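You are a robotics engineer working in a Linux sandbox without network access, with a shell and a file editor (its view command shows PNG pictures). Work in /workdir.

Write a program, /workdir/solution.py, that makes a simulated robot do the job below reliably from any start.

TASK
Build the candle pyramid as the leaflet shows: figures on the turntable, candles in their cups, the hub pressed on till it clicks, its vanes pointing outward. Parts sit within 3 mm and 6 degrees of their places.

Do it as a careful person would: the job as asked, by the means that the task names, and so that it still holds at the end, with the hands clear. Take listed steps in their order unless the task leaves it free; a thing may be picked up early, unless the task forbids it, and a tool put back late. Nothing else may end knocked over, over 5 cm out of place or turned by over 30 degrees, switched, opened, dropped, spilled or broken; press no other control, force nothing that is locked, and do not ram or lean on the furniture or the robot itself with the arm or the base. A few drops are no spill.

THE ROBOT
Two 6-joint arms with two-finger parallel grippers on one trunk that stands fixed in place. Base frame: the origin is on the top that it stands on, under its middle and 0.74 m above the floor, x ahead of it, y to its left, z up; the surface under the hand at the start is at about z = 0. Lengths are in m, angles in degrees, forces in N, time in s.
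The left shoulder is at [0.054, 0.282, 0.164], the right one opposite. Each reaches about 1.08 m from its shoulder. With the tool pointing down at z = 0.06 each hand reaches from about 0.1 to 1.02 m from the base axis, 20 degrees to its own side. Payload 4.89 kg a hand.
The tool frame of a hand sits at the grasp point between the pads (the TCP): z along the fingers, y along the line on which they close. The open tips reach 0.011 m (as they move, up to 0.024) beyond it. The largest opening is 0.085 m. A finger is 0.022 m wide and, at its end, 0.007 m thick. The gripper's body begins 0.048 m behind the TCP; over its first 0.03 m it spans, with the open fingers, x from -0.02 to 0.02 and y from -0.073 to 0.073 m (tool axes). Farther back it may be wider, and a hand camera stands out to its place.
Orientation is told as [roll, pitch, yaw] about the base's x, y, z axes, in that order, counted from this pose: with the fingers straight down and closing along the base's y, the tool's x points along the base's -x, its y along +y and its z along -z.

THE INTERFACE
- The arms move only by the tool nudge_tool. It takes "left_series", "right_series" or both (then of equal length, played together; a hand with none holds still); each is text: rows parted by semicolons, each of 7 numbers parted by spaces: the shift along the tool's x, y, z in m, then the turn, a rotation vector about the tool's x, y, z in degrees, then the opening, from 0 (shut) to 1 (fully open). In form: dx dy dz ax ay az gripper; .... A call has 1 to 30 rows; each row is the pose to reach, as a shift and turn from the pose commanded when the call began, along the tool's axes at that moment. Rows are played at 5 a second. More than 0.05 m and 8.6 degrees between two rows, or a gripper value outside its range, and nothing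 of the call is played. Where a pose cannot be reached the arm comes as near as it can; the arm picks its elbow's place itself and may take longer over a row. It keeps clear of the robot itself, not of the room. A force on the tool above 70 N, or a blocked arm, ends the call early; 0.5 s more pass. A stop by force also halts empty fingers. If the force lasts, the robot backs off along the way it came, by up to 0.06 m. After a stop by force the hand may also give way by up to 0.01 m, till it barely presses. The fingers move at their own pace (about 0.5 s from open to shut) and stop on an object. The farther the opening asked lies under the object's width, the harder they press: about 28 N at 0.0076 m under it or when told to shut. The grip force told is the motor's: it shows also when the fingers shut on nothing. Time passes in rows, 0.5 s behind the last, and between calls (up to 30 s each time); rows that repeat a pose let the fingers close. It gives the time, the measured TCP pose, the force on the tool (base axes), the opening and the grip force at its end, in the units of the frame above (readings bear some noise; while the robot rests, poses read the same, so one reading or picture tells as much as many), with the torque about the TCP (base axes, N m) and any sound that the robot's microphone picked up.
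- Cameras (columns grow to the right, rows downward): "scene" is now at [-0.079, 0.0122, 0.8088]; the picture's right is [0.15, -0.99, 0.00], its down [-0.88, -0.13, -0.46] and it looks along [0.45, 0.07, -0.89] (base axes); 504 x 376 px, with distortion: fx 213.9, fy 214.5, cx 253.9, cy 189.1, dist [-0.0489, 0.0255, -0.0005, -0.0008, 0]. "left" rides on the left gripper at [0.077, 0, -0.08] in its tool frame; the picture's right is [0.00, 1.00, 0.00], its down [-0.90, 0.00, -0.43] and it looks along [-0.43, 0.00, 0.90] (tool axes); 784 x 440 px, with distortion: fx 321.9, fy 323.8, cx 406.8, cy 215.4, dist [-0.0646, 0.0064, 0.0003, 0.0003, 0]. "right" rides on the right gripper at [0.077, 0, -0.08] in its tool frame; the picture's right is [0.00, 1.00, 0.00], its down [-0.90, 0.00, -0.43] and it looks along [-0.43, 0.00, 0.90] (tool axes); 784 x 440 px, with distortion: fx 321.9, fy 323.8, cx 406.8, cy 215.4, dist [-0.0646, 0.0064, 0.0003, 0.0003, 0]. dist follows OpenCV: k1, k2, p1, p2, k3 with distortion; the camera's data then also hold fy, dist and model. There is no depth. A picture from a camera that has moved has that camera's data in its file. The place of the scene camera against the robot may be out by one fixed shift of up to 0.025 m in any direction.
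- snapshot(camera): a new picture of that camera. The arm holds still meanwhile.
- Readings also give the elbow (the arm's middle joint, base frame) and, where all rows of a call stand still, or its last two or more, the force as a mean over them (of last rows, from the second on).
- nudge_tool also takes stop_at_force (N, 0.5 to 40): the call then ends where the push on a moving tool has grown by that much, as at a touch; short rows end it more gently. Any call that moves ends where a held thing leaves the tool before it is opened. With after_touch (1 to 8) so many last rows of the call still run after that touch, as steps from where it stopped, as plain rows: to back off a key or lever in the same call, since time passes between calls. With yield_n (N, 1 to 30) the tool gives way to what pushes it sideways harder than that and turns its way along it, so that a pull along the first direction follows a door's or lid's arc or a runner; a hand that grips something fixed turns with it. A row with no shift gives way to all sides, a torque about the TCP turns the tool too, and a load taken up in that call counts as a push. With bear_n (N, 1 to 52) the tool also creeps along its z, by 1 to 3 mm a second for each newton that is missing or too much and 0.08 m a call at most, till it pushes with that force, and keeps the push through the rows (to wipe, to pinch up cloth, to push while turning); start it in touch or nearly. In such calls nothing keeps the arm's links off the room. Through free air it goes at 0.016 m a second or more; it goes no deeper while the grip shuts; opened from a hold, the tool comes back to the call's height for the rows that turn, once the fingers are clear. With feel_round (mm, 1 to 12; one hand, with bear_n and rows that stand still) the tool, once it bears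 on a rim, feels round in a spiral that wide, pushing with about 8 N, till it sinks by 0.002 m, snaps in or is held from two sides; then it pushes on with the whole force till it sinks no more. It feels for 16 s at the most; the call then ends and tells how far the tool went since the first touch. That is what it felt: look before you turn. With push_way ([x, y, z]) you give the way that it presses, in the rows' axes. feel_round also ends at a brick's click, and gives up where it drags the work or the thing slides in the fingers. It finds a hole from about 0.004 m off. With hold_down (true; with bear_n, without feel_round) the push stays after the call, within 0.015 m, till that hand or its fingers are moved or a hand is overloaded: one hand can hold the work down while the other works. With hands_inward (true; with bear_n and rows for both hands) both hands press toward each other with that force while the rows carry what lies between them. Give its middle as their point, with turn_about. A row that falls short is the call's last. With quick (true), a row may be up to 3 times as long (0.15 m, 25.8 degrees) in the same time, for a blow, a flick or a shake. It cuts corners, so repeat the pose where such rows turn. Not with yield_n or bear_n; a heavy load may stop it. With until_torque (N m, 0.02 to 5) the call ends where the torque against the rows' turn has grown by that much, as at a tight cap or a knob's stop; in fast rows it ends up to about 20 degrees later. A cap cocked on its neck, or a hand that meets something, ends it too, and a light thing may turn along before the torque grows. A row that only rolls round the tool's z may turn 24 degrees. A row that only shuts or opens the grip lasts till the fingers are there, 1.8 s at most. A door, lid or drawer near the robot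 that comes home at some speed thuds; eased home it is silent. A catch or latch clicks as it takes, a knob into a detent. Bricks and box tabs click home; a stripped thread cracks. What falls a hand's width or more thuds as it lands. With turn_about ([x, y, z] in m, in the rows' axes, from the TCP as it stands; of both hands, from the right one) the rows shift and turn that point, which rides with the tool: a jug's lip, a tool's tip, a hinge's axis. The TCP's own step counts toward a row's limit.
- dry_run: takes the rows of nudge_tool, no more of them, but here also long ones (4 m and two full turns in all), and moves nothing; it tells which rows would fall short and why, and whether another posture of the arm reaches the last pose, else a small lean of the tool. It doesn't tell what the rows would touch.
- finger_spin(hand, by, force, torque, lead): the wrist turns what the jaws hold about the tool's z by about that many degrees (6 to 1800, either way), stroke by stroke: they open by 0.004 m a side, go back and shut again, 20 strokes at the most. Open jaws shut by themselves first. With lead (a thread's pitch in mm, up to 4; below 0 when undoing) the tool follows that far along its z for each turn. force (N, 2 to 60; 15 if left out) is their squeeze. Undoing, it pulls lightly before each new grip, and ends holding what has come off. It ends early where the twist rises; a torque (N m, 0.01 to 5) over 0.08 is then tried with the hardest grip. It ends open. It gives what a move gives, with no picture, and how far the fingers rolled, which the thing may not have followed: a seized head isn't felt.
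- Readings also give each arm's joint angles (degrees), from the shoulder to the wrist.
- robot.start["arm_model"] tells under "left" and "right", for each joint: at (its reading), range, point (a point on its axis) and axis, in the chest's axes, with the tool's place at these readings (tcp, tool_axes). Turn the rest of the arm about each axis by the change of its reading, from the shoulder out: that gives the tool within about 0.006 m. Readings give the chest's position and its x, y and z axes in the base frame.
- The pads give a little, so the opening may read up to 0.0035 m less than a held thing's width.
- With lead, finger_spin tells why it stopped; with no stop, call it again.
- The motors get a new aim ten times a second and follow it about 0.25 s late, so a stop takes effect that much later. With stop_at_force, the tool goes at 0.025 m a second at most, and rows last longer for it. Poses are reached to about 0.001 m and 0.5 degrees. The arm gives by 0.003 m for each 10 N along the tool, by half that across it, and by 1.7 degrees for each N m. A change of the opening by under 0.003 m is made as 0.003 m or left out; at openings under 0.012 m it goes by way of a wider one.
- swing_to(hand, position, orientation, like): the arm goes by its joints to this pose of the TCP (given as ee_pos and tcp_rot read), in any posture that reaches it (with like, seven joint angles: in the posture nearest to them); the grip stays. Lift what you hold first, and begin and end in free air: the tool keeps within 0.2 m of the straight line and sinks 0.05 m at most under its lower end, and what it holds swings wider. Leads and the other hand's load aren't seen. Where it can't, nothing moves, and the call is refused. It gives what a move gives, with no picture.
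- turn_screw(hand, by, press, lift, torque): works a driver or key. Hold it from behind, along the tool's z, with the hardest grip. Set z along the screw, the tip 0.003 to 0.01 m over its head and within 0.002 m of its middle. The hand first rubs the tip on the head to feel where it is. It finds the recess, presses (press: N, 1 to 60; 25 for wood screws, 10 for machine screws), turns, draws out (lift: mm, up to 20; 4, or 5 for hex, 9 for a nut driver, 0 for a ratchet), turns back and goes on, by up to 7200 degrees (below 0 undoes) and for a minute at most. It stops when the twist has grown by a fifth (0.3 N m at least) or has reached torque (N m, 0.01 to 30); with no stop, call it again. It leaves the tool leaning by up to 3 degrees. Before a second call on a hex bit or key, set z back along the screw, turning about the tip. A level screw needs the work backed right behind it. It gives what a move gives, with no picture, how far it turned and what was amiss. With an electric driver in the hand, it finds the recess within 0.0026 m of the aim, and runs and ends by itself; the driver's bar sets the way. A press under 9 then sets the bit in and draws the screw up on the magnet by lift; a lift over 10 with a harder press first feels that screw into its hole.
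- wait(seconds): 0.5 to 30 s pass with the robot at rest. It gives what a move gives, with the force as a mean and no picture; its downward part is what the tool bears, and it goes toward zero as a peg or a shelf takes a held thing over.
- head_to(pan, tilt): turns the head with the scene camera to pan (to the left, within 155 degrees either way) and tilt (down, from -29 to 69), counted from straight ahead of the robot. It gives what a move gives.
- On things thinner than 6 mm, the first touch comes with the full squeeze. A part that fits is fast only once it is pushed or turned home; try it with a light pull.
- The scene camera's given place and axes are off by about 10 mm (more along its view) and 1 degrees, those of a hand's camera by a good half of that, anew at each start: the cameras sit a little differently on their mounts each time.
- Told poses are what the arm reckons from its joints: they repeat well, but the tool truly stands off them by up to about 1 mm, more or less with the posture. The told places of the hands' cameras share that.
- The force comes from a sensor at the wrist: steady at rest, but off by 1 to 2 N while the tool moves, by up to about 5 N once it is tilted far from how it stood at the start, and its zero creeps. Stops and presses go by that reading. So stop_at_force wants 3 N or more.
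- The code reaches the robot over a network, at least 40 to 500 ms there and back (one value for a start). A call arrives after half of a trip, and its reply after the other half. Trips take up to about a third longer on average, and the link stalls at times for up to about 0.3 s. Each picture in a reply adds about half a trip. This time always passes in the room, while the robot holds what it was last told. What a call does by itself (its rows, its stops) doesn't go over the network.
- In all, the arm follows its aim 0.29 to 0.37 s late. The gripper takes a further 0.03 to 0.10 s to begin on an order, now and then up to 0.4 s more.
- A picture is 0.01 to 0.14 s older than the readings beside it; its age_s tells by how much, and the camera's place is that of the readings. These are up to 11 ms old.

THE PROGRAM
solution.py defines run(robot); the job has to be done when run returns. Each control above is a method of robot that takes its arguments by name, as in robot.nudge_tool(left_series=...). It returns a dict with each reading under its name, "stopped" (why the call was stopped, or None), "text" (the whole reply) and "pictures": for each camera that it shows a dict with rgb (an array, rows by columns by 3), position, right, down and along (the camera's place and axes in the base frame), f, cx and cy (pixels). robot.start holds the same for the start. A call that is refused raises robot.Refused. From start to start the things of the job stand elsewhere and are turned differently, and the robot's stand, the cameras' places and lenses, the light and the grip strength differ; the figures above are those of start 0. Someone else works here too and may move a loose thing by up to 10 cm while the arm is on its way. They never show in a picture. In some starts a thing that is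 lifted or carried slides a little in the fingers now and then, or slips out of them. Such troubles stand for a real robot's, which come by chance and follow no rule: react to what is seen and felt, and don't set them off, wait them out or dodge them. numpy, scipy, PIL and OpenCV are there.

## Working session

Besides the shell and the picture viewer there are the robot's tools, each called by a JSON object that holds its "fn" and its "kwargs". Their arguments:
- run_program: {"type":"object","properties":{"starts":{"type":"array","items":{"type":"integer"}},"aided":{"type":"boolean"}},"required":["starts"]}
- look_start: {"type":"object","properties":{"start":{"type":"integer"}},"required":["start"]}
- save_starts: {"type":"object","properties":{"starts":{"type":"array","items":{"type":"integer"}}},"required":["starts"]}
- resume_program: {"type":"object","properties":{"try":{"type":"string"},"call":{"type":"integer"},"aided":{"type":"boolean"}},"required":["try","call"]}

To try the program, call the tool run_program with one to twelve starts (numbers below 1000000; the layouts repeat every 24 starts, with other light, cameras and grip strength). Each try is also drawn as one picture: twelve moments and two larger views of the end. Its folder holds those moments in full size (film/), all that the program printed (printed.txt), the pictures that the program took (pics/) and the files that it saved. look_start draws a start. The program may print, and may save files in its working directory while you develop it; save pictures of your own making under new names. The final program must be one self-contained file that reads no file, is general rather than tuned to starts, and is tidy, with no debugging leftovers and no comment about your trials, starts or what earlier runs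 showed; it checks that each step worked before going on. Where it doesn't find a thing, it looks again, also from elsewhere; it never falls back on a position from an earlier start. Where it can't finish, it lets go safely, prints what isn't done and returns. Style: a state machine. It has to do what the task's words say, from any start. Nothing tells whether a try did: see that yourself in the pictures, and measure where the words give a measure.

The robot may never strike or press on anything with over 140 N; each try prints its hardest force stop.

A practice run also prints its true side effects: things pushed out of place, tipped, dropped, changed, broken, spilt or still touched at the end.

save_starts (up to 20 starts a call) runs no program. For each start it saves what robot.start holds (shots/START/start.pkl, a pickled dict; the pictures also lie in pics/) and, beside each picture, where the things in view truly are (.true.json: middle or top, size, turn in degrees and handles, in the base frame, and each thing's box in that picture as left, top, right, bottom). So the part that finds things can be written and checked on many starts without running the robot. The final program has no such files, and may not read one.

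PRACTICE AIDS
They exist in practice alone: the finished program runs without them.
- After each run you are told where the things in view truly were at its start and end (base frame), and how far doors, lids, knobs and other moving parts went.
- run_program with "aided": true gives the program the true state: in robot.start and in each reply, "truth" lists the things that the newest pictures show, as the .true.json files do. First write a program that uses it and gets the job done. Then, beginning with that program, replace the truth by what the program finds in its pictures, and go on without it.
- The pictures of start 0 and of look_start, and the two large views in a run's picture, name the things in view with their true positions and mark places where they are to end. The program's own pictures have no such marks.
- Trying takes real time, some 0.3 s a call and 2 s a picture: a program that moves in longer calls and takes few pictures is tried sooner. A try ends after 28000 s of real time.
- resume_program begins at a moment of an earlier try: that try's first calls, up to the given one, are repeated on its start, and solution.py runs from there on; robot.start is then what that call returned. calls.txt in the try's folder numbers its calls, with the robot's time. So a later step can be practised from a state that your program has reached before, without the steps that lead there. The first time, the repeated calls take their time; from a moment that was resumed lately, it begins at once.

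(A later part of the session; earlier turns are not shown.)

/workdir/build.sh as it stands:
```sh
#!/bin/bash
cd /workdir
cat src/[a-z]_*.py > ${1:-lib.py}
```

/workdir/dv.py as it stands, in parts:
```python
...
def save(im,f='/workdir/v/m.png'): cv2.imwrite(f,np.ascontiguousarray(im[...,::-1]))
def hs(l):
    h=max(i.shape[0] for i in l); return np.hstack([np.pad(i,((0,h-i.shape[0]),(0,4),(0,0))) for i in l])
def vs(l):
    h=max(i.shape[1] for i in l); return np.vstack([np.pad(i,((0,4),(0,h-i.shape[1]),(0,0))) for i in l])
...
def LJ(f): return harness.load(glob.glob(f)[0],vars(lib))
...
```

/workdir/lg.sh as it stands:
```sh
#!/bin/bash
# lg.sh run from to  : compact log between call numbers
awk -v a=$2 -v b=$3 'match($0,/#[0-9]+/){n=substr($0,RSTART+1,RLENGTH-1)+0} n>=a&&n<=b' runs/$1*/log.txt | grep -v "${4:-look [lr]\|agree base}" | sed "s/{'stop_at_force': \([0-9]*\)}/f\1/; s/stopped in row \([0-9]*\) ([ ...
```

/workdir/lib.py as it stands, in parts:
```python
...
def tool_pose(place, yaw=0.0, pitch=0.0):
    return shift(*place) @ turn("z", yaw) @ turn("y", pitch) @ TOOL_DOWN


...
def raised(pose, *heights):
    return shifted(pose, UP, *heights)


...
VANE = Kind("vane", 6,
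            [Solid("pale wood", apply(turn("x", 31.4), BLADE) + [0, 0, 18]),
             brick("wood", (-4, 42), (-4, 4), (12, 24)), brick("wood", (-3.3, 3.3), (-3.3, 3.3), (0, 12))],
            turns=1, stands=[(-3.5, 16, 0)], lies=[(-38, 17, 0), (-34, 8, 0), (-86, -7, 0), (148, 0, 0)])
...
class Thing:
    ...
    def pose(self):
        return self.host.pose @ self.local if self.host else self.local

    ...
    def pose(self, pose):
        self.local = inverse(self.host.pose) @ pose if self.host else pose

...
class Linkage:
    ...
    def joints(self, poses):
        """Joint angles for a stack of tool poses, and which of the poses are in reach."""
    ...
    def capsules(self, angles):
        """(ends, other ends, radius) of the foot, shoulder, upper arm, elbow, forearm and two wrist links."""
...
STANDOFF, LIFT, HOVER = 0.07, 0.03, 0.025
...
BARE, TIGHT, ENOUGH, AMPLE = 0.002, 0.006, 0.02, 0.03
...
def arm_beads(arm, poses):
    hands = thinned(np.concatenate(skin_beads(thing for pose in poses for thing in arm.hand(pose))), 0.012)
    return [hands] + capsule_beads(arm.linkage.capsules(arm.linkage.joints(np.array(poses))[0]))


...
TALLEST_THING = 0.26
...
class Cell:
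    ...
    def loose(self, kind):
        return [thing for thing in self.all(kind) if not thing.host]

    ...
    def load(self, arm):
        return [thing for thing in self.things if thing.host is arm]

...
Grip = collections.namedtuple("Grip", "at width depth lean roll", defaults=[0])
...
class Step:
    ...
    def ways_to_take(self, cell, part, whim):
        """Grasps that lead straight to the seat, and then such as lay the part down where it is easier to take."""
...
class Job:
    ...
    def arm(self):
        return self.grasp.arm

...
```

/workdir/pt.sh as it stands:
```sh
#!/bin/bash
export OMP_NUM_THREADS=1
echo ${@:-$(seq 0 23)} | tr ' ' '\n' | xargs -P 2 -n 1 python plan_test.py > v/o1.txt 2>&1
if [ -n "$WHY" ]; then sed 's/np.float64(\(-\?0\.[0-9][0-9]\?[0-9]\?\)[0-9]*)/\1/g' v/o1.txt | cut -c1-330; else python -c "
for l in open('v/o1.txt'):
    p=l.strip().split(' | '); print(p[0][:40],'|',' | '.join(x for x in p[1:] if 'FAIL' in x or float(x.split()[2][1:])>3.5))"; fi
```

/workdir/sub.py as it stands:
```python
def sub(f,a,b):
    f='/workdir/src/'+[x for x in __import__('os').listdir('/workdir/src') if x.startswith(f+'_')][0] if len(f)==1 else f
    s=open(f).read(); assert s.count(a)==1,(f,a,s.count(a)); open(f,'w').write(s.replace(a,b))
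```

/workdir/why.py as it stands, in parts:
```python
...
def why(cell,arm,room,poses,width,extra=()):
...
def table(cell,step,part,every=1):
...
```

```bash
cd /workdir && export OMP_NUM_THREADS=1 && python - <<'EOF'
from sub import sub
sub('h','VANE: [Grip((18, 0, 18), 8, 4, 0), Grip((18, 0, 18), 12, 4, 0, 90)],','VANE: [Grip((18, 0, 18), 8, 4, 0), Grip((8, 0, 19), 8, 4, 0), Grip((18, 0, 18), 12, 4, 0, 90)],')
EOF
./build.sh; cat > t.py <<'EOF'
from dv import *
import why
j=LJ('runs/030_start100/job_0823_APPROACH.pkl'); c=j.cell
for a in c.arms: a.aim=a.pose=tool_pose(np.array([0.48,-0.24,0.58])*a.linkage.mirror)
for p in c.loose(VANE): why.table(c,j.step,p)
t=time.time()
for g in itertools.islice(j.step.ways_to_take(c,p,0),3): print(g.arm.side,g.cost,g.tool[:3,2:].T,g.stopover is not None,time.time()-t)
EOF
python t.py | cut -c1-2500
```

```text
   vane [111.2 -317.3 17.3] yaw 17.7 tilt 16.1 [-3. 16. 18.] seat [290.8 -58.7 217.1] yaw 156.8 tilt 0.2
     r g0 -82: -99reach12 > -99reach5 | g0 -75: -99reach12 > 0pads0/hub | g0 -68: -99reach12 > 0pads0/hub | g0 -60: -99reach12 > 0pads0/vane | g0 -53: -99reach12 > 0pads0/vane | g0 -45: -99reach12 > 0palm0/vane | g0 -38: -99reach12 > 11 | g0 -30: -99reach12 > 12 | g0 -23: -99reach12 > 11 | g0b -23: -99reach5 > 39 | g0 -15: -99reach2 > 9 | g0b -15: -99reach5 > 32 | g0 -7: -99reach2 > 9 | g0b -7: -10hand~shoulder > 24 | g0 -0: -99reach2 > 16 | g0b 0: -99reach2 > 16 | g0 7: -55hand~shoulder > 24 | g0b 7: -99reach2 > 9 | g0 15: -35hand~shoulder > 32 | g0b 15: -99reach2 > 9 | g0 23: -14hand~shoulder > 39 | g0b 23: -99reach12 > 11 | g0b 30: -99reach12 > 12 | g0b 38: -99reach125 > 11 | g0b 45: -99reach12 > 3pads0/vane | g0b 53: -99reach12 > 0pads0/vane | g0b 60: -99reach12 > 0pads0/vane | g0b 68: -99reach12 > 0pads0/hub | g0b 75: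 -99reach12 > 0pads0/hub | g0b 82: -99reach12 > 0pads0/hub | g1 -82: -99reach2 > -99reach5 | g1 -75: -99reach2 > -99reach5 | g1 -68: -99reach12 > 0pads0/hub | g1 -60: -99reach12 > 0pads0/hub | g1 -53: -99reach12 > 0pads0/hub | g1b -53: -99reach5 > 10 | g1 -45: -99reach12 > 0pads0/hub | g1b -45: -99reach5 > 14 | g1 -38: -99reach12 > 0pads0/hub | g1b -38: -99reach5 > 14 | g1 -30: -99reach12 > 0pads0/vane | g1b -30: -99reach5 > 7 | g1 -23: -99reach1 > 0pads0/vane | g1b -23: -99reach5 > 9 | g1 -15: -99reach1 > 0pads0/vane | g1b -15: -99reach5 > 11 | g1 -7: -99reach2 > 0pads0/vane | g1b -7: -20hand~shoulder > 4pads0/vane | g1 -0: -99reach2 > 0pads0/vane | g1b 0: -99reach2 > 0pads0/vane | g1 7: -66hand~shoulder > 4pads0/vane | g1b 7: -99reach2 > 0pads0/vane | g1 15: -45hand~shoulder > 11 | g1b 15: -99reach1 > 0pads0/vane | g1 23: -24hand~shoulder > 9 | g1b 23: -99reach1 > 0pads0/vane | g1 30: -4hand~shoulder > 7 | g1b 30: -99reach125 > 0pads0/vane | g1 38: 5wr2-things > 14 | g1b 38: -99reach125 > 0pads0/hub | g1 45: 3wr2-things > 14 | g1b 45: -99reach12 > 0pads0/hub | g1 53: 2wr2-things > 10 | g1b 53: -99reach12 > 0pads0/hub | g1b 60: -99reach12 > 0pads0/hub | g1b 68: -99reach12 > 0pads0/hub | g1b 75: -99reach2 > 0pads0/hub | g1b 82: -99reach2 > 0pads0/hub
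     l g0 -82: -99palm3/robot > -99reach5 | g0 -75: -99palm3/robot > -99reach5 | g0 -68: -99palm1/robot > -99reach5 | g0 -60: -99links2/robot > -99reach5 | g0 -53: -99palm0/robot > 0pads0/vane | g0 -45: -99palm0/robot > 0palm0/vane | g0 -38: -99palm0/robot > 11 | g0 -30: -99palm1/robot > 12 | g0 -23: -99palm0/robot > 11 | g0b -23: -38wr1-things > -8elbow-wall | g0 -15: -99palm0/robot > 9 | g0b -15: -26wr1-things > 11 | g0 -7: -99palm0/robot > 9 | g0b -7: -18palm3/robot > 24 | g0 -0: -99palm0/robot > 16 | g0b 0: -49palm3/robot > 16 | g0 7: -99palm0/robot > 24 | g0b 7: -79palm3/robot > 9 | g0 15: -74palm0/robot > 11 | g0b 15: -99palm3/robot > 9 | g0 23: -38palm0/robot > -8elbow-wall | g0b 23: -99palm0/robot > 11 | g0b 30: -99palm1/robot > 12 | g0b 38: -99palm0/robot > 11 | g0b 45: -99palm0/robot > 3pads0/vane | g0b 53: -99palm0/robot > 0pads0/vane | g0b 60: -99links2/robot > 0pads0/vane | g0b 68: -99palm0/robot > 0pads0/hub | g0b 75: -99palm0/robot > -3wr1-wall | g0b 82: -99palm0/robot > -21wr1-wall | g1 -82: -99palm3/robot > -99reach5 | g1 -75: -99palm3/robot > -99reach5 | g1 -68: -99palm0/robot > -99reach5 | g1 -60: -99links2/robot > -99reach5 | g1 -53: -99links2/robot > 0pads0/hub | g1b -53: -49palm0/floor > -6elbow-wall | g1 -45: -99palm0/robot > 0pads0/hub | g1b -45: -47wr2-things > -22elbow-wall | g1 -38: -99palm0/robot > 0pads0/hub | g1b -38: -42fore-things > -24elbow-wall | g1 -30: -99palm0/robot > 0pads0/vane | g1b -30: -45wr1-things > -17elbow-wall | g1 -23: -99palm0/robot > 0pads0/vane | g1b -23: -39wr1-things > -2elbow-wall | g1 -15: -99palm0/robot > 0pads0/vane | g1b -15: -27fore-things > 11 | g1 -7: -99palm0/robot > 0pads0/vane | g1b -7: -36palm3/robot > 4pads0/vane | g1 -0: -99palm0/robot > 0pads0/vane | g1b 0: -66palm3/robot > 0pads0/vane | g1 7: -99palm0/robot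 > 4pads0/vane | g1b 7: -96palm3/robot > 0pads0/vane | g1 15: -93palm0/robot > 11 | g1b 15: -99palm3/robot > 0pads0/vane | g1 23: -56palm0/robot > -2elbow-wall | g1b 23: -99palm0/robot > 0pads0/vane | g1 30: -45wr1-things > -17elbow-wall | g1b 30: -99palm0/robot > 0pads0/vane | g1 38: -42fore-things > -24elbow-wall | g1b 38: -99palm0/robot > 0pads0/hub | g1 45: -47wr2-things > -22elbow-wall | g1b 45: -99palm0/robot > 0pads0/hub | g1 53: -41wr2-things > -6elbow-wall | g1b 53: -99links2/robot > 0pads0/hub | g1b 60: -99links2/robot > 0pads0/hub | g1b 68: -99palm0/robot > 0pads0/hub | g1b 75: -99palm0/robot > -12wr1-wall | g1b 82: -99palm0/robot > -29wr1-wall
```

```bash
cd /workdir && mkdir -p /tmp/pt && cp lib.py dv.py harness.py plan_test.py pt.sh why.py cal0.npy /tmp/pt/ && ln -sfn /workdir/shots /tmp/pt/shots && mkdir -p /tmp/pt/v && cp vw/*.pkl /tmp/pt/v/ && cd /tmp/pt && (nohup ./pt.sh > out.txt 2>&1 &) ; cd /workdir; grep -n "PRINT\|FORCED\|EXAMINED" runs/030_start103/log.txt | cut -c1-230 | head -50
```

```text
505:FORCED DROP candle [425.8 208.2 74.9] yaw -108.2 tilt 21.2
508:PRINT CARRY: the left arm was held up: forced drop
511:PRINT The candle has slipped out.
538:EXAMINED candle [427.0 193.4 32.5] yaw 152.0 tilt 115.2 -> [('[427.0 193.9 33.2] yaw 83.4 tilt 113.9', array([158.,  64.,  83.]))]
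573:EXAMINED candle [586.0 -393.2 6.4] yaw -31.2 tilt 86.9 -> [('[586.5 -392.8 7.4] yaw -178.9 tilt 89.8', array([ -90.,   69., -179.]))]
643:FORCED DROP hub [239.8 -96.8 155.3] yaw 138.1 tilt 26.5
646:PRINT CARRY: the right arm was held up: forced drop
649:PRINT The hub has slipped out.
678:EXAMINED hub [117.6 -337.2 43.6] yaw -124.1 tilt 145.7 -> [('[131.3 -316.5 26.1] yaw -152.2 tilt 88.8', array([ -22.,   89., -152.]))]
708:PRINT GRIP: the hub does not come away
741:EXAMINED hub [582.7 -455.2 26.9] yaw -167.0 tilt 91.0 -> [('[582.2 -422.6 27.9] yaw 6.2 tilt 93.4', array([97., 60.,  6.]))]
746:PRINT APPROACH: the right arm was held up: stopped in row 17 (right hand): the arm was blocked; the commanded pose is now the measured one
765:PRINT APPROACH: the right arm was held up: stopped in row 17 (right hand): the arm was blocked (forearm on something outside); the commanded pose is now the measured one
852:FORCED DROP vane [453.4 -46.6 149.9] yaw 0.2 tilt 16.2
855:PRINT CARRY: the right arm was held up: forced drop
858:PRINT The vane has slipped out.
887:EXAMINED vane [427.3 -5.5 19.1] yaw 25.8 tilt 137.4 -> [('[425.9 -6.3 21.9] yaw 25.7 tilt 138.1', array([138.,  -0.,  26.]))]
1124:PRINT APPROACH: there is no way to take the vane
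1140:PRINT APPROACH: there is no way to take the vane
1155:PRINT APPROACH: there is no way to take the vane
1170:PRINT APPROACH: there is no way to take the vane
1185:PRINT APPROACH: there is no way to take the vane
1200:PRINT APPROACH: there is no way to take the vane
1215:PRINT APPROACH: there is no way to take the vane
1230:PRINT APPROACH: there is no way to take the vane
1245:PRINT APPROACH: there is no way to take the vane
1260:PRINT APPROACH: there is no way to take the vane
1275:PRINT APPROACH: there is no way to take the vane
1290:PRINT APPROACH: there is no way to take the vane
1293:PRINT Not in place: vane.
```

```bash
cd /workdir; ./lg.sh 030_start103 484 545 'look [lr]' | head -5; sed -n 690,790p runs/030_start103/log.txt | grep -v "look [lr]" | sed 's/([0-9.]*s)//' | cut -c1-220
```

```text
#484 r 17r  t1208.0 [0.4502, -0.3482, 0.5801] F [-0.1, 0.5, -0.8] w 0.008   
#485 r 5r  t1210.3 [0.4503, -0.3481, 0.58] F [-0.1, 0.5, -0.6] w 0.0852   
#487 r 15r  t1214.6 [0.27, -0.0793, 0.3034] F [0.3, 0.1, -0.6] w 0.0852   
#490 r 14r  t1219.2 [0.4383, -0.0579, 0.3045] F [-0.7, 0.7, -0.6] w 0.0852   
#493 r 22r  t1225.3 [0.4494, -0.3509, 0.5788] F [-0.2, 0.7, -0.2] w 0.0852   
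    #530 dry right hand would fall short: row 16 (row 16: the arm would meet the robot's body; short by 0.013 m and 0.0 degrees; no clear posture reaches the last pose from here; it does with the tool turned by [1
    #531 dry right hand would fall short: row 18 (row 18: the arm would meet the robot's body; short by 0.013 m and 0.0 degrees; no clear posture reaches the last pose from here; it does with the tool turned by [1
    #532 dry right hand would fall short: row 18 (row 18: the arm would meet the robot's body; short by 0.013 m and 0.0 degrees; no clear posture reaches the last pose from here; it does with the tool turned by [1
    #533 r 5r  t1384.9 [0.4505, -0.3502, 0.5784] F [-1.1, 0.7, -0.6] w 0.0744   
    #534 dry right hand would fall short: row 16 (row 16: the arm would meet the robot's body; short by 0.013 m and 0.0 degrees; no clear posture reaches the last pose from here; it does with the tool turned by [1
    #535 dry right hand would fall short: row 18 (row 18: the arm would meet the robot's body; short by 0.013 m and 0.0 degrees; no clear posture reaches the last pose from here; it does with the tool turned by [1
    #536 dry right hand would fall short: row 18 (row 18: the arm would meet the robot's body; short by 0.013 m and 0.0 degrees; no clear posture reaches the last pose from here; it does with the tool turned by [1
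    #537 r 5r  t1417.9 [0.4505, -0.3502, 0.5784] F [-0.9, 1.0, -0.3] w 0.0744   
    #539 r 22r  t1423.6 [0.1541, -0.2902, 0.0905] F [0.2, 1.2, 0.2] w 0.0744   
GRIP #539 hub real 4367 cpu 960
      agree hub 0.81 [133.0 -315.0 26.6] yaw -143.6 tilt 87.1
    #541 r 18r {'stop_at_force': 8} t1428.5 [0.1276, -0.3219, 0.0367] F [0.2, 1.6, 0.3] w 0.0744   
      agree hub 0.85 [133.2 -315.1 26.3] yaw -147.6 tilt 87.7
    #543 r 3r {'stop_at_force': 8} t1430.4 [0.1275, -0.3219, 0.0357] F [0.3, 1.5, 0.6] w 0.0744   
    #544 r 5r  t1432.5 [0.1276, -0.322, 0.0358] F [0.4, 1.4, 0.7] w 0.0516   
    #545 r 9r {'stop_at_force': 8} t1433.6 [0.1276, -0.3219, 0.0365] F [0.5, 1.2, 0.3] w 0.0516  {'right hand out of reach, approached as far as the arm can': "row 1 (row 1: the arm would meet the robot's body; short by 
PRINT GRIP: the hub does not come away
RECOVER #545 hub real 4378 cpu 960
    #546 r 5r  t1435.5 [0.1276, -0.3219, 0.0365] F [0.5, 1.3, 0.4] w 0.0516   
    #547 r 17r {'stop_at_force': 8} t1436.6 [0.1276, -0.3219, 0.0365] F [0.5, 1.2, 0.5] w 0.0516  {'right hand out of reach, approached as far as the arm can': "row 1 (row 1: the arm would meet the robot's body; short by
INSPECT #547 hub real 4381 cpu 960
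    #549 r 30r  t1444.1 [0.448, -0.3283, 0.5114] F [-0.6, 0.7, -0.9] w 0.0516   
    #550 r 6r  t1446.2 [0.4483, -0.3514, 0.5806] F [-0.6, 1.0, -1.0] w 0.0516   
    #552 l 13r  t1450.0 [0.2705, 0.1604, 0.3043] F [1.6, 0.4, -0.6] w 0.0852   
    #555 l 14r  t1454.5 [0.4386, 0.1374, 0.3039] F [0.3, 1.1, -1.5] w 0.0852   
SET_DOWN #556 hub real 4407 cpu 962
    #558 l 22r  t1461.4 [0.45, 0.3486, 0.5813] F [1.0, 0.3, -0.4] w 0.0852   
    #560 r 26r  t1467.8 [0.579, -0.429, 0.0765] F [-0.5, 0.9, 0.3] w 0.0516   
    #561 r 6r {'stop_at_force': 4} t1469.9 [0.5791, -0.4288, 0.0586] F [-0.9, 0.7, 0.1] w 0.0516   
    #562 r 27r {'stop_at_force': 4} t1476.2 [0.5798, -0.4291, 0.0362] F [-1.6, 0.8, 3.3] w 0.0516   
    #563 r 5r  t1478.3 [0.5795, -0.4289, 0.0354] F [-0.4, 0.5, 0.7] w 0.0596   
    #564 r 16r {'stop_at_force': 8} t1482.3 [0.5787, -0.3859, 0.0906] F [-0.3, 0.5, -0.5] w 0.0596   
CHOOSE #564 hub real 4429 cpu 962
SEEK #564 hub real 4429 cpu 962
    #566 r 18r  t1487.2 [0.4475, -0.3509, 0.5807] F [-0.3, 0.4, -0.7] w 0.0596   
    #567 r 5r  t1489.3 [0.4475, -0.351, 0.5806] F [-0.2, 0.2, -0.9] w 0.0852   
    #569 r 13r  t1493.2 [0.5862, -0.4389, 0.2575] F [-0.1, 0.6, -0.4] w 0.0852   
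    #572 r 24r  t1499.7 [0.6054, -0.5034, 0.2456] F [-1.0, 0.8, -0.5] w 0.0852   
    #575 r 18r  t1506.0 [0.5385, -0.444, 0.169] F [0.0, 0.4, -0.2] w 0.0852   
    #578 r 19r  t1511.5 [0.6, -0.4831, 0.1694] F [-1.0, 0.5, -0.4] w 0.0852   
    #581 r 30r  t1519.3 [0.6, -0.4067, 0.1691] F [-0.9, -0.2, -0.7] w 0.0852   
    #582 r 4r  t1521.0 [0.5997, -0.4047, 0.1692] F [-0.5, 0.0, -0.4] w 0.0852   
EXAMINED hub [582.7 -455.2 26.9] yaw -167.0 tilt 91.0 -> [('[582.2 -422.6 27.9] yaw 6.2 tilt 93.4', array([97., 60.,  6.]))]
APPROACH #583 hub real 4474 cpu 968
    #585 r 19r  t1529.4 [0.4499, -0.3512, 0.5804] F [-0.2, 0.5, -0.8] w 0.0852   
    #586 r 5r  t1533.3 [0.4499, -0.3512, 0.5803] F [-0.2, 0.4, -0.9] w 0.0744   
    #588 r 18r  t1537.8 [0.5866, -0.4988, 0.0981] F [0.6, 1.7, -0.6] w 0.0744 stopped in row 17 (right hand): the arm was blocked; the commanded pose is now the measured one {'the right wrist leant on something, up to 43
PRINT APPROACH: the right arm was held up: stopped in row 17 (right hand): the arm was blocked; the commanded pose is now the measured one
RECOVER #588 hub real 4490 cpu 971
INSPECT #588 hub real 4491 cpu 971
    #590 r 18r  t1542.7 [0.4492, -0.3486, 0.579] F [-0.4, 0.4, -0.9] w 0.0744  {'stops so far': 1} 
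    #591 r 5r  t1544.8 [0.4492, -0.3486, 0.579] F [-0.2, 0.5, -0.9] w 0.0852  {'stops so far': 1} 
    #593 r 15r  t1549.1 [0.2711, -0.08, 0.3019] F [0.0, 0.8, -0.4] w 0.0852  {'stops so far': 1} 
    #596 r 14r  t1553.7 [0.4376, -0.0576, 0.3029] F [-0.4, 0.7, -0.5] w 0.0852  {'stops so far': 1} 
    #599 r 22r  t1559.8 [0.4501, -0.351, 0.5789] F [-0.2, 0.8, -1.2] w 0.0852  {'stops so far': 1} 
    #601 l 13r  t1563.7 [0.2716, 0.1585, 0.3052] F [1.3, 0.5, -0.9] w 0.0852  {'stops so far': 1} 
    #604 l 14r  t1568.2 [0.4386, 0.1376, 0.3035] F [0.6, 1.1, -1.6] w 0.0852  {'stops so far': 1} 
CHOOSE #605 hub real 4524 cpu 974
APPROACH #605 hub real 4524 cpu 974
    #607 l 22r  t1576.1 [0.4509, 0.3482, 0.5805] F [1.0, 0.2, -0.6] w 0.0852  {'stops so far': 1} 
    #608 r 5r  t1582.4 [0.4502, -0.3509, 0.5789] F [0.0, 0.8, -1.1] w 0.0744  {'stops so far': 1} 
    #610 r 18r  t1587.6 [0.5837, -0.5005, 0.0986] F [1.0, 1.7, -1.5] w 0.0744 stopped in row 17 (right hand): the arm was blocked (forearm on something outside); the commanded pose is now  {'the right forearm leant on so
PRINT APPROACH: the right arm was held up: stopped in row 17 (right hand): the arm was blocked (forearm on something outside); the commanded pose is now the measured one
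RECOVER #610 hub real 4549 cpu 979
INSPECT #610 hub real 4549 cpu 979
    #612 r 18r  t1592.7 [0.4494, -0.35, 0.5802] F [-0.3, 0.7, -0.9] w 0.0744  {'stops so far': 2} 
    #613 r 5r  t1594.8 [0.4494, -0.35, 0.5802] F [-0.3, 0.6, -0.9] w 0.0852  {'stops so far': 2} 
    #615 r 15r  t1599.0 [0.2707, -0.0796, 0.3037] F [-0.2, 0.8, -0.2] w 0.0852  {'stops so far': 2} 
    #618 r 14r  t1603.5 [0.4385, -0.0581, 0.3036] F [-0.2, 0.5, -0.3] w 0.0852  {'stops so far': 2} 
    #621 r 22r  t1609.5 [0.4498, -0.3501, 0.5794] F [-0.1, 0.8, -1.0] w 0.0852  {'stops so far': 2} 
    #623 l 13r  t1613.5 [0.2706, 0.1596, 0.305] F [1.4, 0.7, -1.0] w 0.0852  {'stops so far': 2} 
    #626 l 14r  t1618.0 [0.4383, 0.1376, 0.304] F [0.8, 0.6, -1.7] w 0.0852  {'stops so far': 2} 
CHOOSE #627 hub real 4578 cpu 982
APPROACH #627 hub real 4578 cpu 982
    #629 l 22r  t1625.7 [0.4496, 0.3489, 0.5809] F [1.6, 0.7, -1.1] w 0.0852  {'stops so far': 2} 
    #630 r 5r  t1630.0 [0.4497, -0.3502, 0.5794] F [-0.3, 0.6, -0.7] w 0.0744  {'stops so far': 2} 
    #632 r 18r  t1634.9 [0.5816, -0.4914, 0.088] F [0.1, 1.1, -0.6] w 0.0744  {'stops so far': 2} 
GRIP #632 hub real 4594 cpu 985
      agree hub 0.82 [582.9 -423.5 28.0] yaw 3.8 tilt 90.7
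    #634 r 17r {'stop_at_force': 8} t1639.7 [0.5833, -0.4476, 0.0372] F [0.2, 1.1, -0.5] w 0.0744  {'stops so far': 2} 
      agree hub 0.71 [582.9 -423.6 28.4] yaw 3.2 tilt 90.3
    #636 r 3r {'stop_at_force': 8} t1641.7 [0.5832, -0.4478, 0.0382] F [0.2, 1.1, -0.9] w 0.0744  {'stops so far': 2} 
```

```bash
cd /workdir; ls runs/030_start103/ | grep -v "job_\|shot_"; ls runs/030_start103/film; grep "leant" runs/030_start103/log.txt | cut -c150-500; cat > t.py <<'EOF'
from dv import *
j=LJ('runs/030_start103/job_0588_RECOVER.pkl'); c=j.cell; print(c.area)
a=c.arms[0]
for cap in a.linkage.capsules(a.linkage.joints(a.pose[None])[0]): print(cap)
j=LJ('runs/030_start103/job_0610_RECOVER.pkl'); c=j.cell; a=c.arms[0]
for cap in a.linkage.capsules(a.linkage.joints(a.pose[None])[0])[4:]: print(cap)
I=[]
for L in (7,0,1,2,3,4):
    st=pickle.load(open(f'shots/{L}/start.pkl','rb')); I.append(st['pictures']['scene']['rgb'])
save(vs([hs(I[:3]),hs(I[3:])]))
EOF
python t.py
```

```text
calls.txt
d
film
film.png
log.txt
pics
printed.txt
solution.py
00_0s.png
01_59s.png
02_148s.png
03_252s.png
04_401s.png
05_619s.png
06_954s.png
07_1178s.png
08_1493s.png
09_1862s.png
10_2304s.png
11_2813s.png
 is now the measured one {'the right wrist leant on something, up to 43 N': '', 'stops so far': 1} (2.3s)
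ng outside); the commanded pose is now  {'the right forearm leant on something, up to 38 N': '', 'stops so far': 2} (2.1s)
[[-0.08 -0.56]
 [ 0.73  0.63]]
(array([[ 0.0599, -0.4201,  0.014 ]]), array([[ 0.0599, -0.4201,  0.184 ]]), 0.062)
(array([[ 0.0836, -0.3904,  0.164 ]]), array([[ 0.1586, -0.2968,  0.164 ]]), 0.06)
(array([[ 0.1461, -0.3124,  0.164 ]]), array([[ 0.2847, -0.4233,  0.5501]]), 0.05)
(array([[ 0.1985, -0.531 ,  0.5501]]), array([[ 0.2904, -0.4163,  0.5501]]), 0.06)
(array([[ 0.1985, -0.531 ,  0.5501]]), array([[ 0.4467, -0.7297,  0.3206]]), 0.042)
(array([[ 0.4385, -0.7399,  0.3206]]), array([[ 0.5304, -0.6251,  0.3206]]), 0.04)
(array([[ 0.5241, -0.62  ,  0.3264]]), array([[ 0.6005, -0.6812,  0.257 ]]), 0.04)
(array([[ 0.2092, -0.5473,  0.541 ]]), array([[ 0.4495, -0.752 ,  0.3084]]), 0.042)
(array([[ 0.4411, -0.7619,  0.3084]]), array([[ 0.5364, -0.65  ,  0.3084]]), 0.04)
(array([[ 0.5309, -0.6452,  0.3153]]), array([[ 0.5972, -0.7018,  0.2328]]), 0.04)
```

View /workdir/v/m.png

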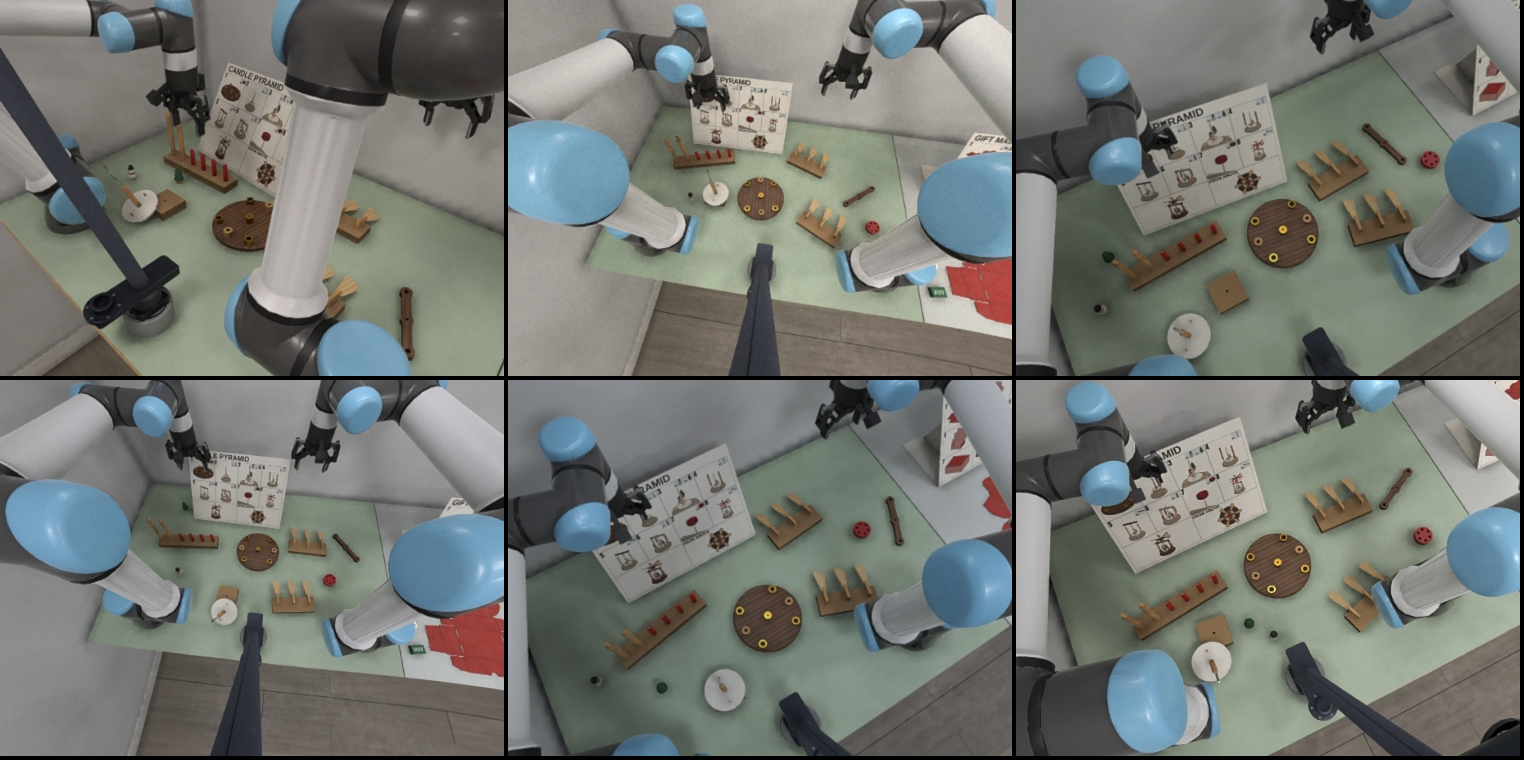

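```bash
cd /workdir && export OMP_NUM_THREADS=1 && python - <<'EOF'
from sub import sub
sub('f','''SELF_MARGIN = 0.02
''','''SELF_MARGIN, TALLEST_THING, BENCH_RIM = 0.02, 0.265, 0.08
''')
sub('g','''TALLEST_THING = 0.26
''','')
sub('f','''    """What one arm keeps clear of: beads (x, y, z, radius), a floor with slabs on it, and two walls with a corner."""

    def __init__(self, arm, beads, floor, slabs, corner):''','''    """What one arm keeps clear of: beads (x, y, z, radius), a floor with slabs on it, and what borders on the table."""

    def __init__(self, arm, beads, floor, slabs, area):''')
sub('f','''        self.corner = np.maximum(corner, arm_beads(arm, [arm.aim])[0][:, :2].max(0) + ENOUGH)
''','''        self.corner = np.maximum(area[1], arm_beads(arm, [arm.aim])[0][:, :2].max(0) + ENOUGH)
        self.next_bench = area[0, 1] - BENCH_RIM
''')
sub('f','''        return (self.corner - points[..., :2]).min(-1)
''','''        """How far points are from the walls ahead and to the left, and from the things on the bench to the right."""
        past_bench = np.maximum(points[..., 1] - self.next_bench, points[..., 2] - TALLEST_THING)
        return np.minimum((self.corner - points[..., :2]).min(-1), past_bench)
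''')
sub('g','self.floor, slabs, self.area[1])','self.floor, slabs, self.area)')
sub('j','BARE, lambda goal: [tool]):','BARE, lambda goal: raised(tool, 0.0, LIFT)):')
EOF
./build.sh; cat > t.py <<'EOF'
from dv import *
import why,top
I=[]
for s in (94,97,96,98,101,103):
    j=LJ(sorted(glob.glob(f'runs/030_start{s}/job_*_APPROACH.pkl'))[-1]); c=j.cell
    for a in c.arms: a.aim=a.pose=tool_pose(np.array([0.45,-0.35,0.58])*a.linkage.mirror)
    I.append(top.top(c.things,c.area,s=700,label=str(s))[130:560,200:760].copy()); cv2.putText(I[-1],str(s),(5,20),0,.7,(0,0,0),2)
    if s in (94,97):
        for p in c.loose(j.step.kind): why.table(c,j.step,p)
save(vs([hs(I[:3]),hs(I[3:])]))
EOF
python t.py | cut -c1-1800; cat /tmp/pt/v/o1.txt | wc -l
```

```text
   fir [337.9 122.9 17.3] yaw -156.5 tilt 101.8 [-141.   75. -157.] seat [378.7 38.7 43.8] yaw -0.5 tilt 0.3
     r g0 -165: -99ground > -99palm2/floor | g0 -158: -78pads0/floor > -99palm2/floor | g0 -150: -71pads0/floor > -99palm2/floor | g0 -142: -99ground > -99palm2/floor | g0 -135: -99ground > -99palm2/floor | g0 -128: -99ground > -99palm2/floor | g0 -120: -99ground > -99palm2/floor | g0 -112: -99ground > -99palm2/floor | g0 -105: -99ground > -99palm2/floor | g0 -98: -99ground > -99palm2/floor | g0 -90: -99ground > -99reach5 | g0 -82: -99ground > -61palm0/floor | g0 -75: -99ground > -30palm0/floor | g0 -68: -99pads0/floor > 0links0/candle | g0 -60: -99ground > 8 | g0 -53: -99ground > 29 | g0 -45: -99ground > 42 | g0 -38: -99ground > 49 | g0 38: -99ground > 21 | g0 45: -99ground > 48 | g0 53: -99ground > 29 | g0 60: -99ground > 8 | g0 68: -99pads0/floor > 0palm0/snowman | g0 75: -99ground > 0pads0/turntab | g0 82: -99ground > 0pads0/turntab | g0 90: -99ground > -1fore-things | g0 98: -99ground > -52palm2/floor | g0 105: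 -99ground > -99palm2/floor | g0 112: -99ground > -99palm2/floor | g0 120: -99ground > -99palm2/floor | g0 128: -99ground > -99palm2/floor | g0 135: -99ground > -99palm2/floor | g0 142: -99ground > -99palm2/floor | g0 150: -71pads0/floor > -99palm2/floor | g0 158: -78pads0/floor > -99palm2/floor | g0 165: -99ground > -99palm2/floor | g1 -105: -99ground > -99palm2/floor | g1 -98: -99ground > -99palm2/floor | g1 -90: -99ground > -99reach5 | g1 -82: -99ground > -45wr1-things | g1 -75: -99ground > -3palm0/floor | g1 -68: -99ground > 11 | g1 -60: -99ground > 31 | g1 -53: -99ground > 46 | g1 -45: -99ground > 42 | g1 -38: -99ground > 56 | g1 38: -99ground > 15 | g1 45: -99ground > 50 | g1 53: -99ground > 48 | g1 60: -99ground > 31 | g1 68: -99ground > 11 | g1 75: -99ground > 0pads0/turntab | g1 82: -99ground > 0pads0/turntab | g1 90: -99ground > 0pads0/turntab | g1 
     l g0 -165: -99ground > -99palm2/floor | g0 -158: -78pads0/floor > -99palm2/floor | g0 -150: -71pads0/floor > -99palm2/floor | g0 -142: -99ground > -99palm2/floor | g0 -135: -99ground > -99palm2/floor | g0 -128: -99ground > -99palm2/floor | g0 -120: -99ground > -99palm2/floor | g0 -112: -99ground > -99palm2/floor | g0 -105: -99ground > -99palm2/floor | g0 -98: -99ground > -99palm0/floor | g0 -90: -99ground > -99reach5 | g0 -82: -99ground > -84palm2/floor | g0 -75: -99ground > -31palm0/floor | g0 -68: -99pads0/floor > 0pads0/turntab | g0 -60: -99ground > 5pads0/turntab | g0 -53: -99ground > 23 | g0 -45: -99ground > 38 | g0 -38: -99ground > 49 | g0 38: -99ground > 21 | g0 45: -99ground > 45 | g0 53: -99ground > 23 | g0 60: -99ground > 0palm0/snowman | g0 68: -99pads0/floor > 0palm0/snowman | g0 75: -99ground > 0palm0/snowman | g0 82: -99ground > 0pads1/snowman | g0 90: -99ground > -27palm0/floor | g0 98: -99ground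 > -53palm2/floor | g0 105: -99ground > -99palm2/floor | g0 112: -99ground > -99palm2/floor | g0 120: -99ground > -99palm2/floor | g0 128: -99ground > -99palm2/floor | g0 135: -99ground > -99palm2/floor | g0 142: -99ground > -99palm2/floor | g0 150: -99reach5 > -99palm2/floor | g0 158: -99reach5 > -99palm2/floor | g0 165: -99ground > -99palm2/floor | g1 -105: -99ground > -99palm2/floor | g1 -98: -99ground > -99palm0/floor | g1 -90: -99ground > -99reach5 | g1 -82: -99ground > -57palm2/floor | g1 -75: -99ground > -8wr2-things | g1 -68: -99ground > 3wrist~upper | g1 -60: -99ground > 23 | g1 -53: -99ground > 41 | g1 -45: -99ground > 51 | g1 -38: -99ground > 56 | g1 38: -99ground > 15 | g1 45: -99ground > 45 | g1 53: -99ground > 48 | g1 60: -99ground > 23 | g1 68: -99ground > 0palm0/snowman | g1 75: -99ground > 0palm0/snowman | g1 82: -99ground > 0palm0/snowman | 
   fir [449.4 119.3 17.0] yaw -156.9 tilt 101.8 [ 134.   73. -157.] seat [301.6 -72.3 43.7] yaw 88.1 tilt 0.4
     r g0 -165: -99ground > -99palm2/floor | g0 -158: -99ground > -99palm2/floor | g0 -150: -99ground > -99palm2/floor | g0 -142: -99ground > -99palm2/floor | g0 -135: -99ground > -99palm2/floor | g0 -128: -99ground > -99palm2/floor | g0 -120: -99ground > -99palm2/floor | g0 -112: -99ground > -99palm2/floor | g0 -105: -99ground > -99palm2/floor | g0 -98: -99ground > -99palm2/floor | g0 -90: -99ground > -99reach5 | g0 -82: -99ground > -60palm0/floor | g0 -75: -99ground > -30palm0/floor | g0 -68: -99ground > 2palm0/floor | g0 -60: -99ground > 37 | g0 -53: -99ground > 50 | g0 -45: -99ground > 60 | g0 -38: -99ground > 60 | g0 38: -99ground > 21 | g0 45: -99ground > 55 | g0 53: -99ground > 50 | g0 60: -99ground > 40 | g0 68: -99ground > 13 | g0 75: -99ground > 0pads0/turntab | g0 82: -99ground > 0pads0/turntab |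 g0 90: -99ground > -27palm0/floor | g0 98: -99ground > -53palm2/floor | g0 105: -99ground > -99palm2/floor | g0 112: -99ground > -99palm2/floor | g0 120: -99ground > -99palm2/floor | g0 128: -99ground > -99palm2/floor | g0 135: -99ground > -99palm2/floor | g0 142: -99ground > -99palm2/floor | g0 150: -99ground > -99palm2/floor | g0 158: -99ground > -99palm2/floor | g0 165: -99ground > -99palm2/floor | g1 -105: -99ground > -99palm2/floor | g1 -98: -99ground > -99palm2/floor | g1 -90: -99ground > -99reach5 | g1 -82: -99ground > -35palm2/robot | g1 -75: -99ground > -3wr1-things | g1 -68: -99ground > 26 | g1 -60: -99ground > 51 | g1 -53: -99ground > 52 | g1 -45: -99ground > 60 | g1 -38: -99ground > 60 | g1 38: -99ground > 15 | g1 45: -99ground > 52 | g1 53: -99ground > 52 | g1 60: -99ground > 51 | g1 68: -99ground > 26 | g1 75: -99ground > 1pads3/turntab | g1 82: -99ground > 7 | g1 90: -99ground > -7wr2-things | g1 98: -99ground > -33palm1/floor | g1 105: -99ground > -99
     l g0 -165: -99ground > -99palm2/floor | g0 -158: -99ground > -99palm2/floor | g0 -150: -99ground > -99palm2/floor | g0 -142: -99ground > -99palm2/floor | g0 -135: -99ground > -99palm2/floor | g0 -128: -99ground > -99palm2/floor | g0 -120: -99ground > -99palm2/floor | g0 -112: -99ground > -99palm2/floor | g0 -105: -99ground > -99palm2/floor | g0 -98: -99ground > -99palm2/floor | g0 -90: -99ground > -99reach5 | g0 -82: -99ground > -60palm0/floor | g0 -75: -99ground > -31wr1-things | g0 -68: -99ground > 2palm0/floor | g0 -60: -99ground > 34 | g0 -53: -99ground > 34 | g0 -45: -99ground > 53 | g0 -38: -99ground > 59 | g0 38: -99ground > 21 | g0 45: -99ground > 45 | g0 53: -99ground > 34 | g0 60: -99ground > 19 | g0 68: -99ground > 0pads0/turntab | g0 75: -99ground > 0pads0/turntab | g0 82: -99ground > -7wr2-things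 | g0 90: -99ground > -36wr2-things | g0 98: -99ground > -60palm1/floor | g0 105: -99ground > -99palm2/floor | g0 112: -99ground > -99palm2/floor | g0 120: -99ground > -99palm2/floor | g0 128: -99ground > -99palm2/floor | g0 135: -99ground > -99palm2/floor | g0 142: -99ground > -99palm2/floor | g0 150: -99ground > -99palm2/floor | g0 158: -99ground > -99palm2/floor | g0 165: -99ground > -99palm2/floor | g1 -105: -99ground > -99palm2/floor | g1 -98: -99ground > -99palm2/floor | g1 -90: -99ground > -99reach5 | g1 -82: -99ground > -49wr1-things | g1 -75: -99ground > -23palm0/floor | g1 -68: -99ground > 17 | g1 -60: -99ground > 38 | g1 -53: -99ground > 41 | g1 -45: -99ground > 60 | g1 -38: -99ground > 60 | g1 38: -99ground > 15 | g1 45: -99ground > 45 | g1 53: -99ground > 41 | g1 60: -99ground > 24 | g1 68: -99ground > 7 | g1 75: -99ground > 1pads3/turntab | g1 82: -99ground > 0palm2/vane | g1 90: -99ground > -26wr2-things | g1 98: -99ground > -46fore-things | g1 1
9
```

View /workdir/v/m.png

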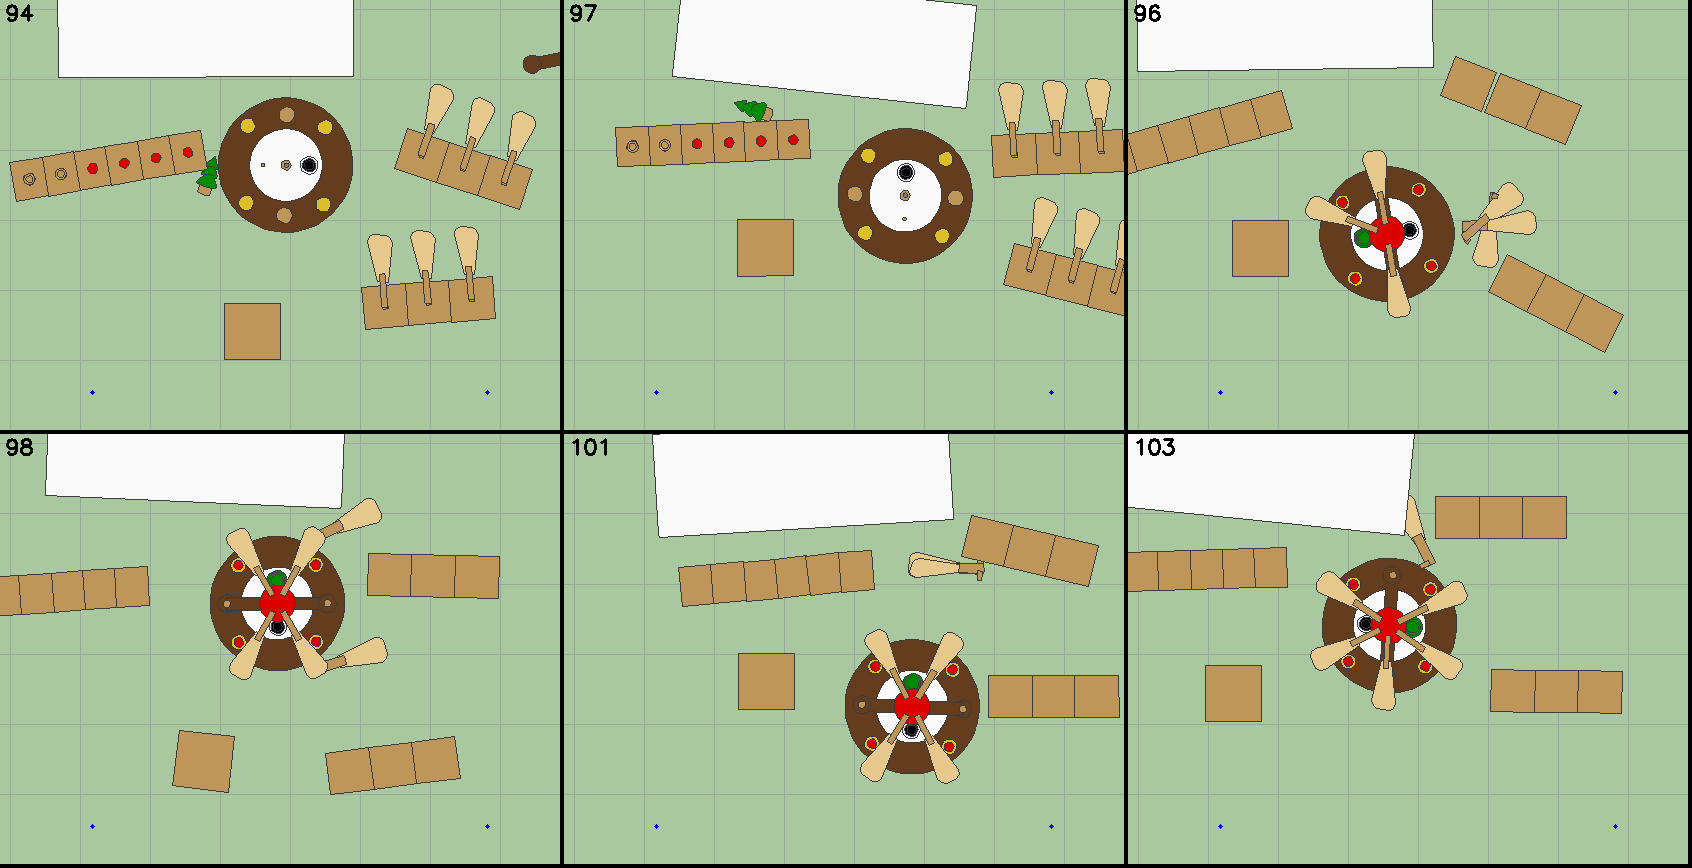

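```bash
cd /workdir; for i in $(seq 56); do [ -s /tmp/pt/out.txt ] && break; sleep 10; done; cat /tmp/pt/out.txt | cut -c1-260; wc -l /tmp/pt/v/o1.txt
```

```text
21 /tmp/pt/v/o1.txt
```

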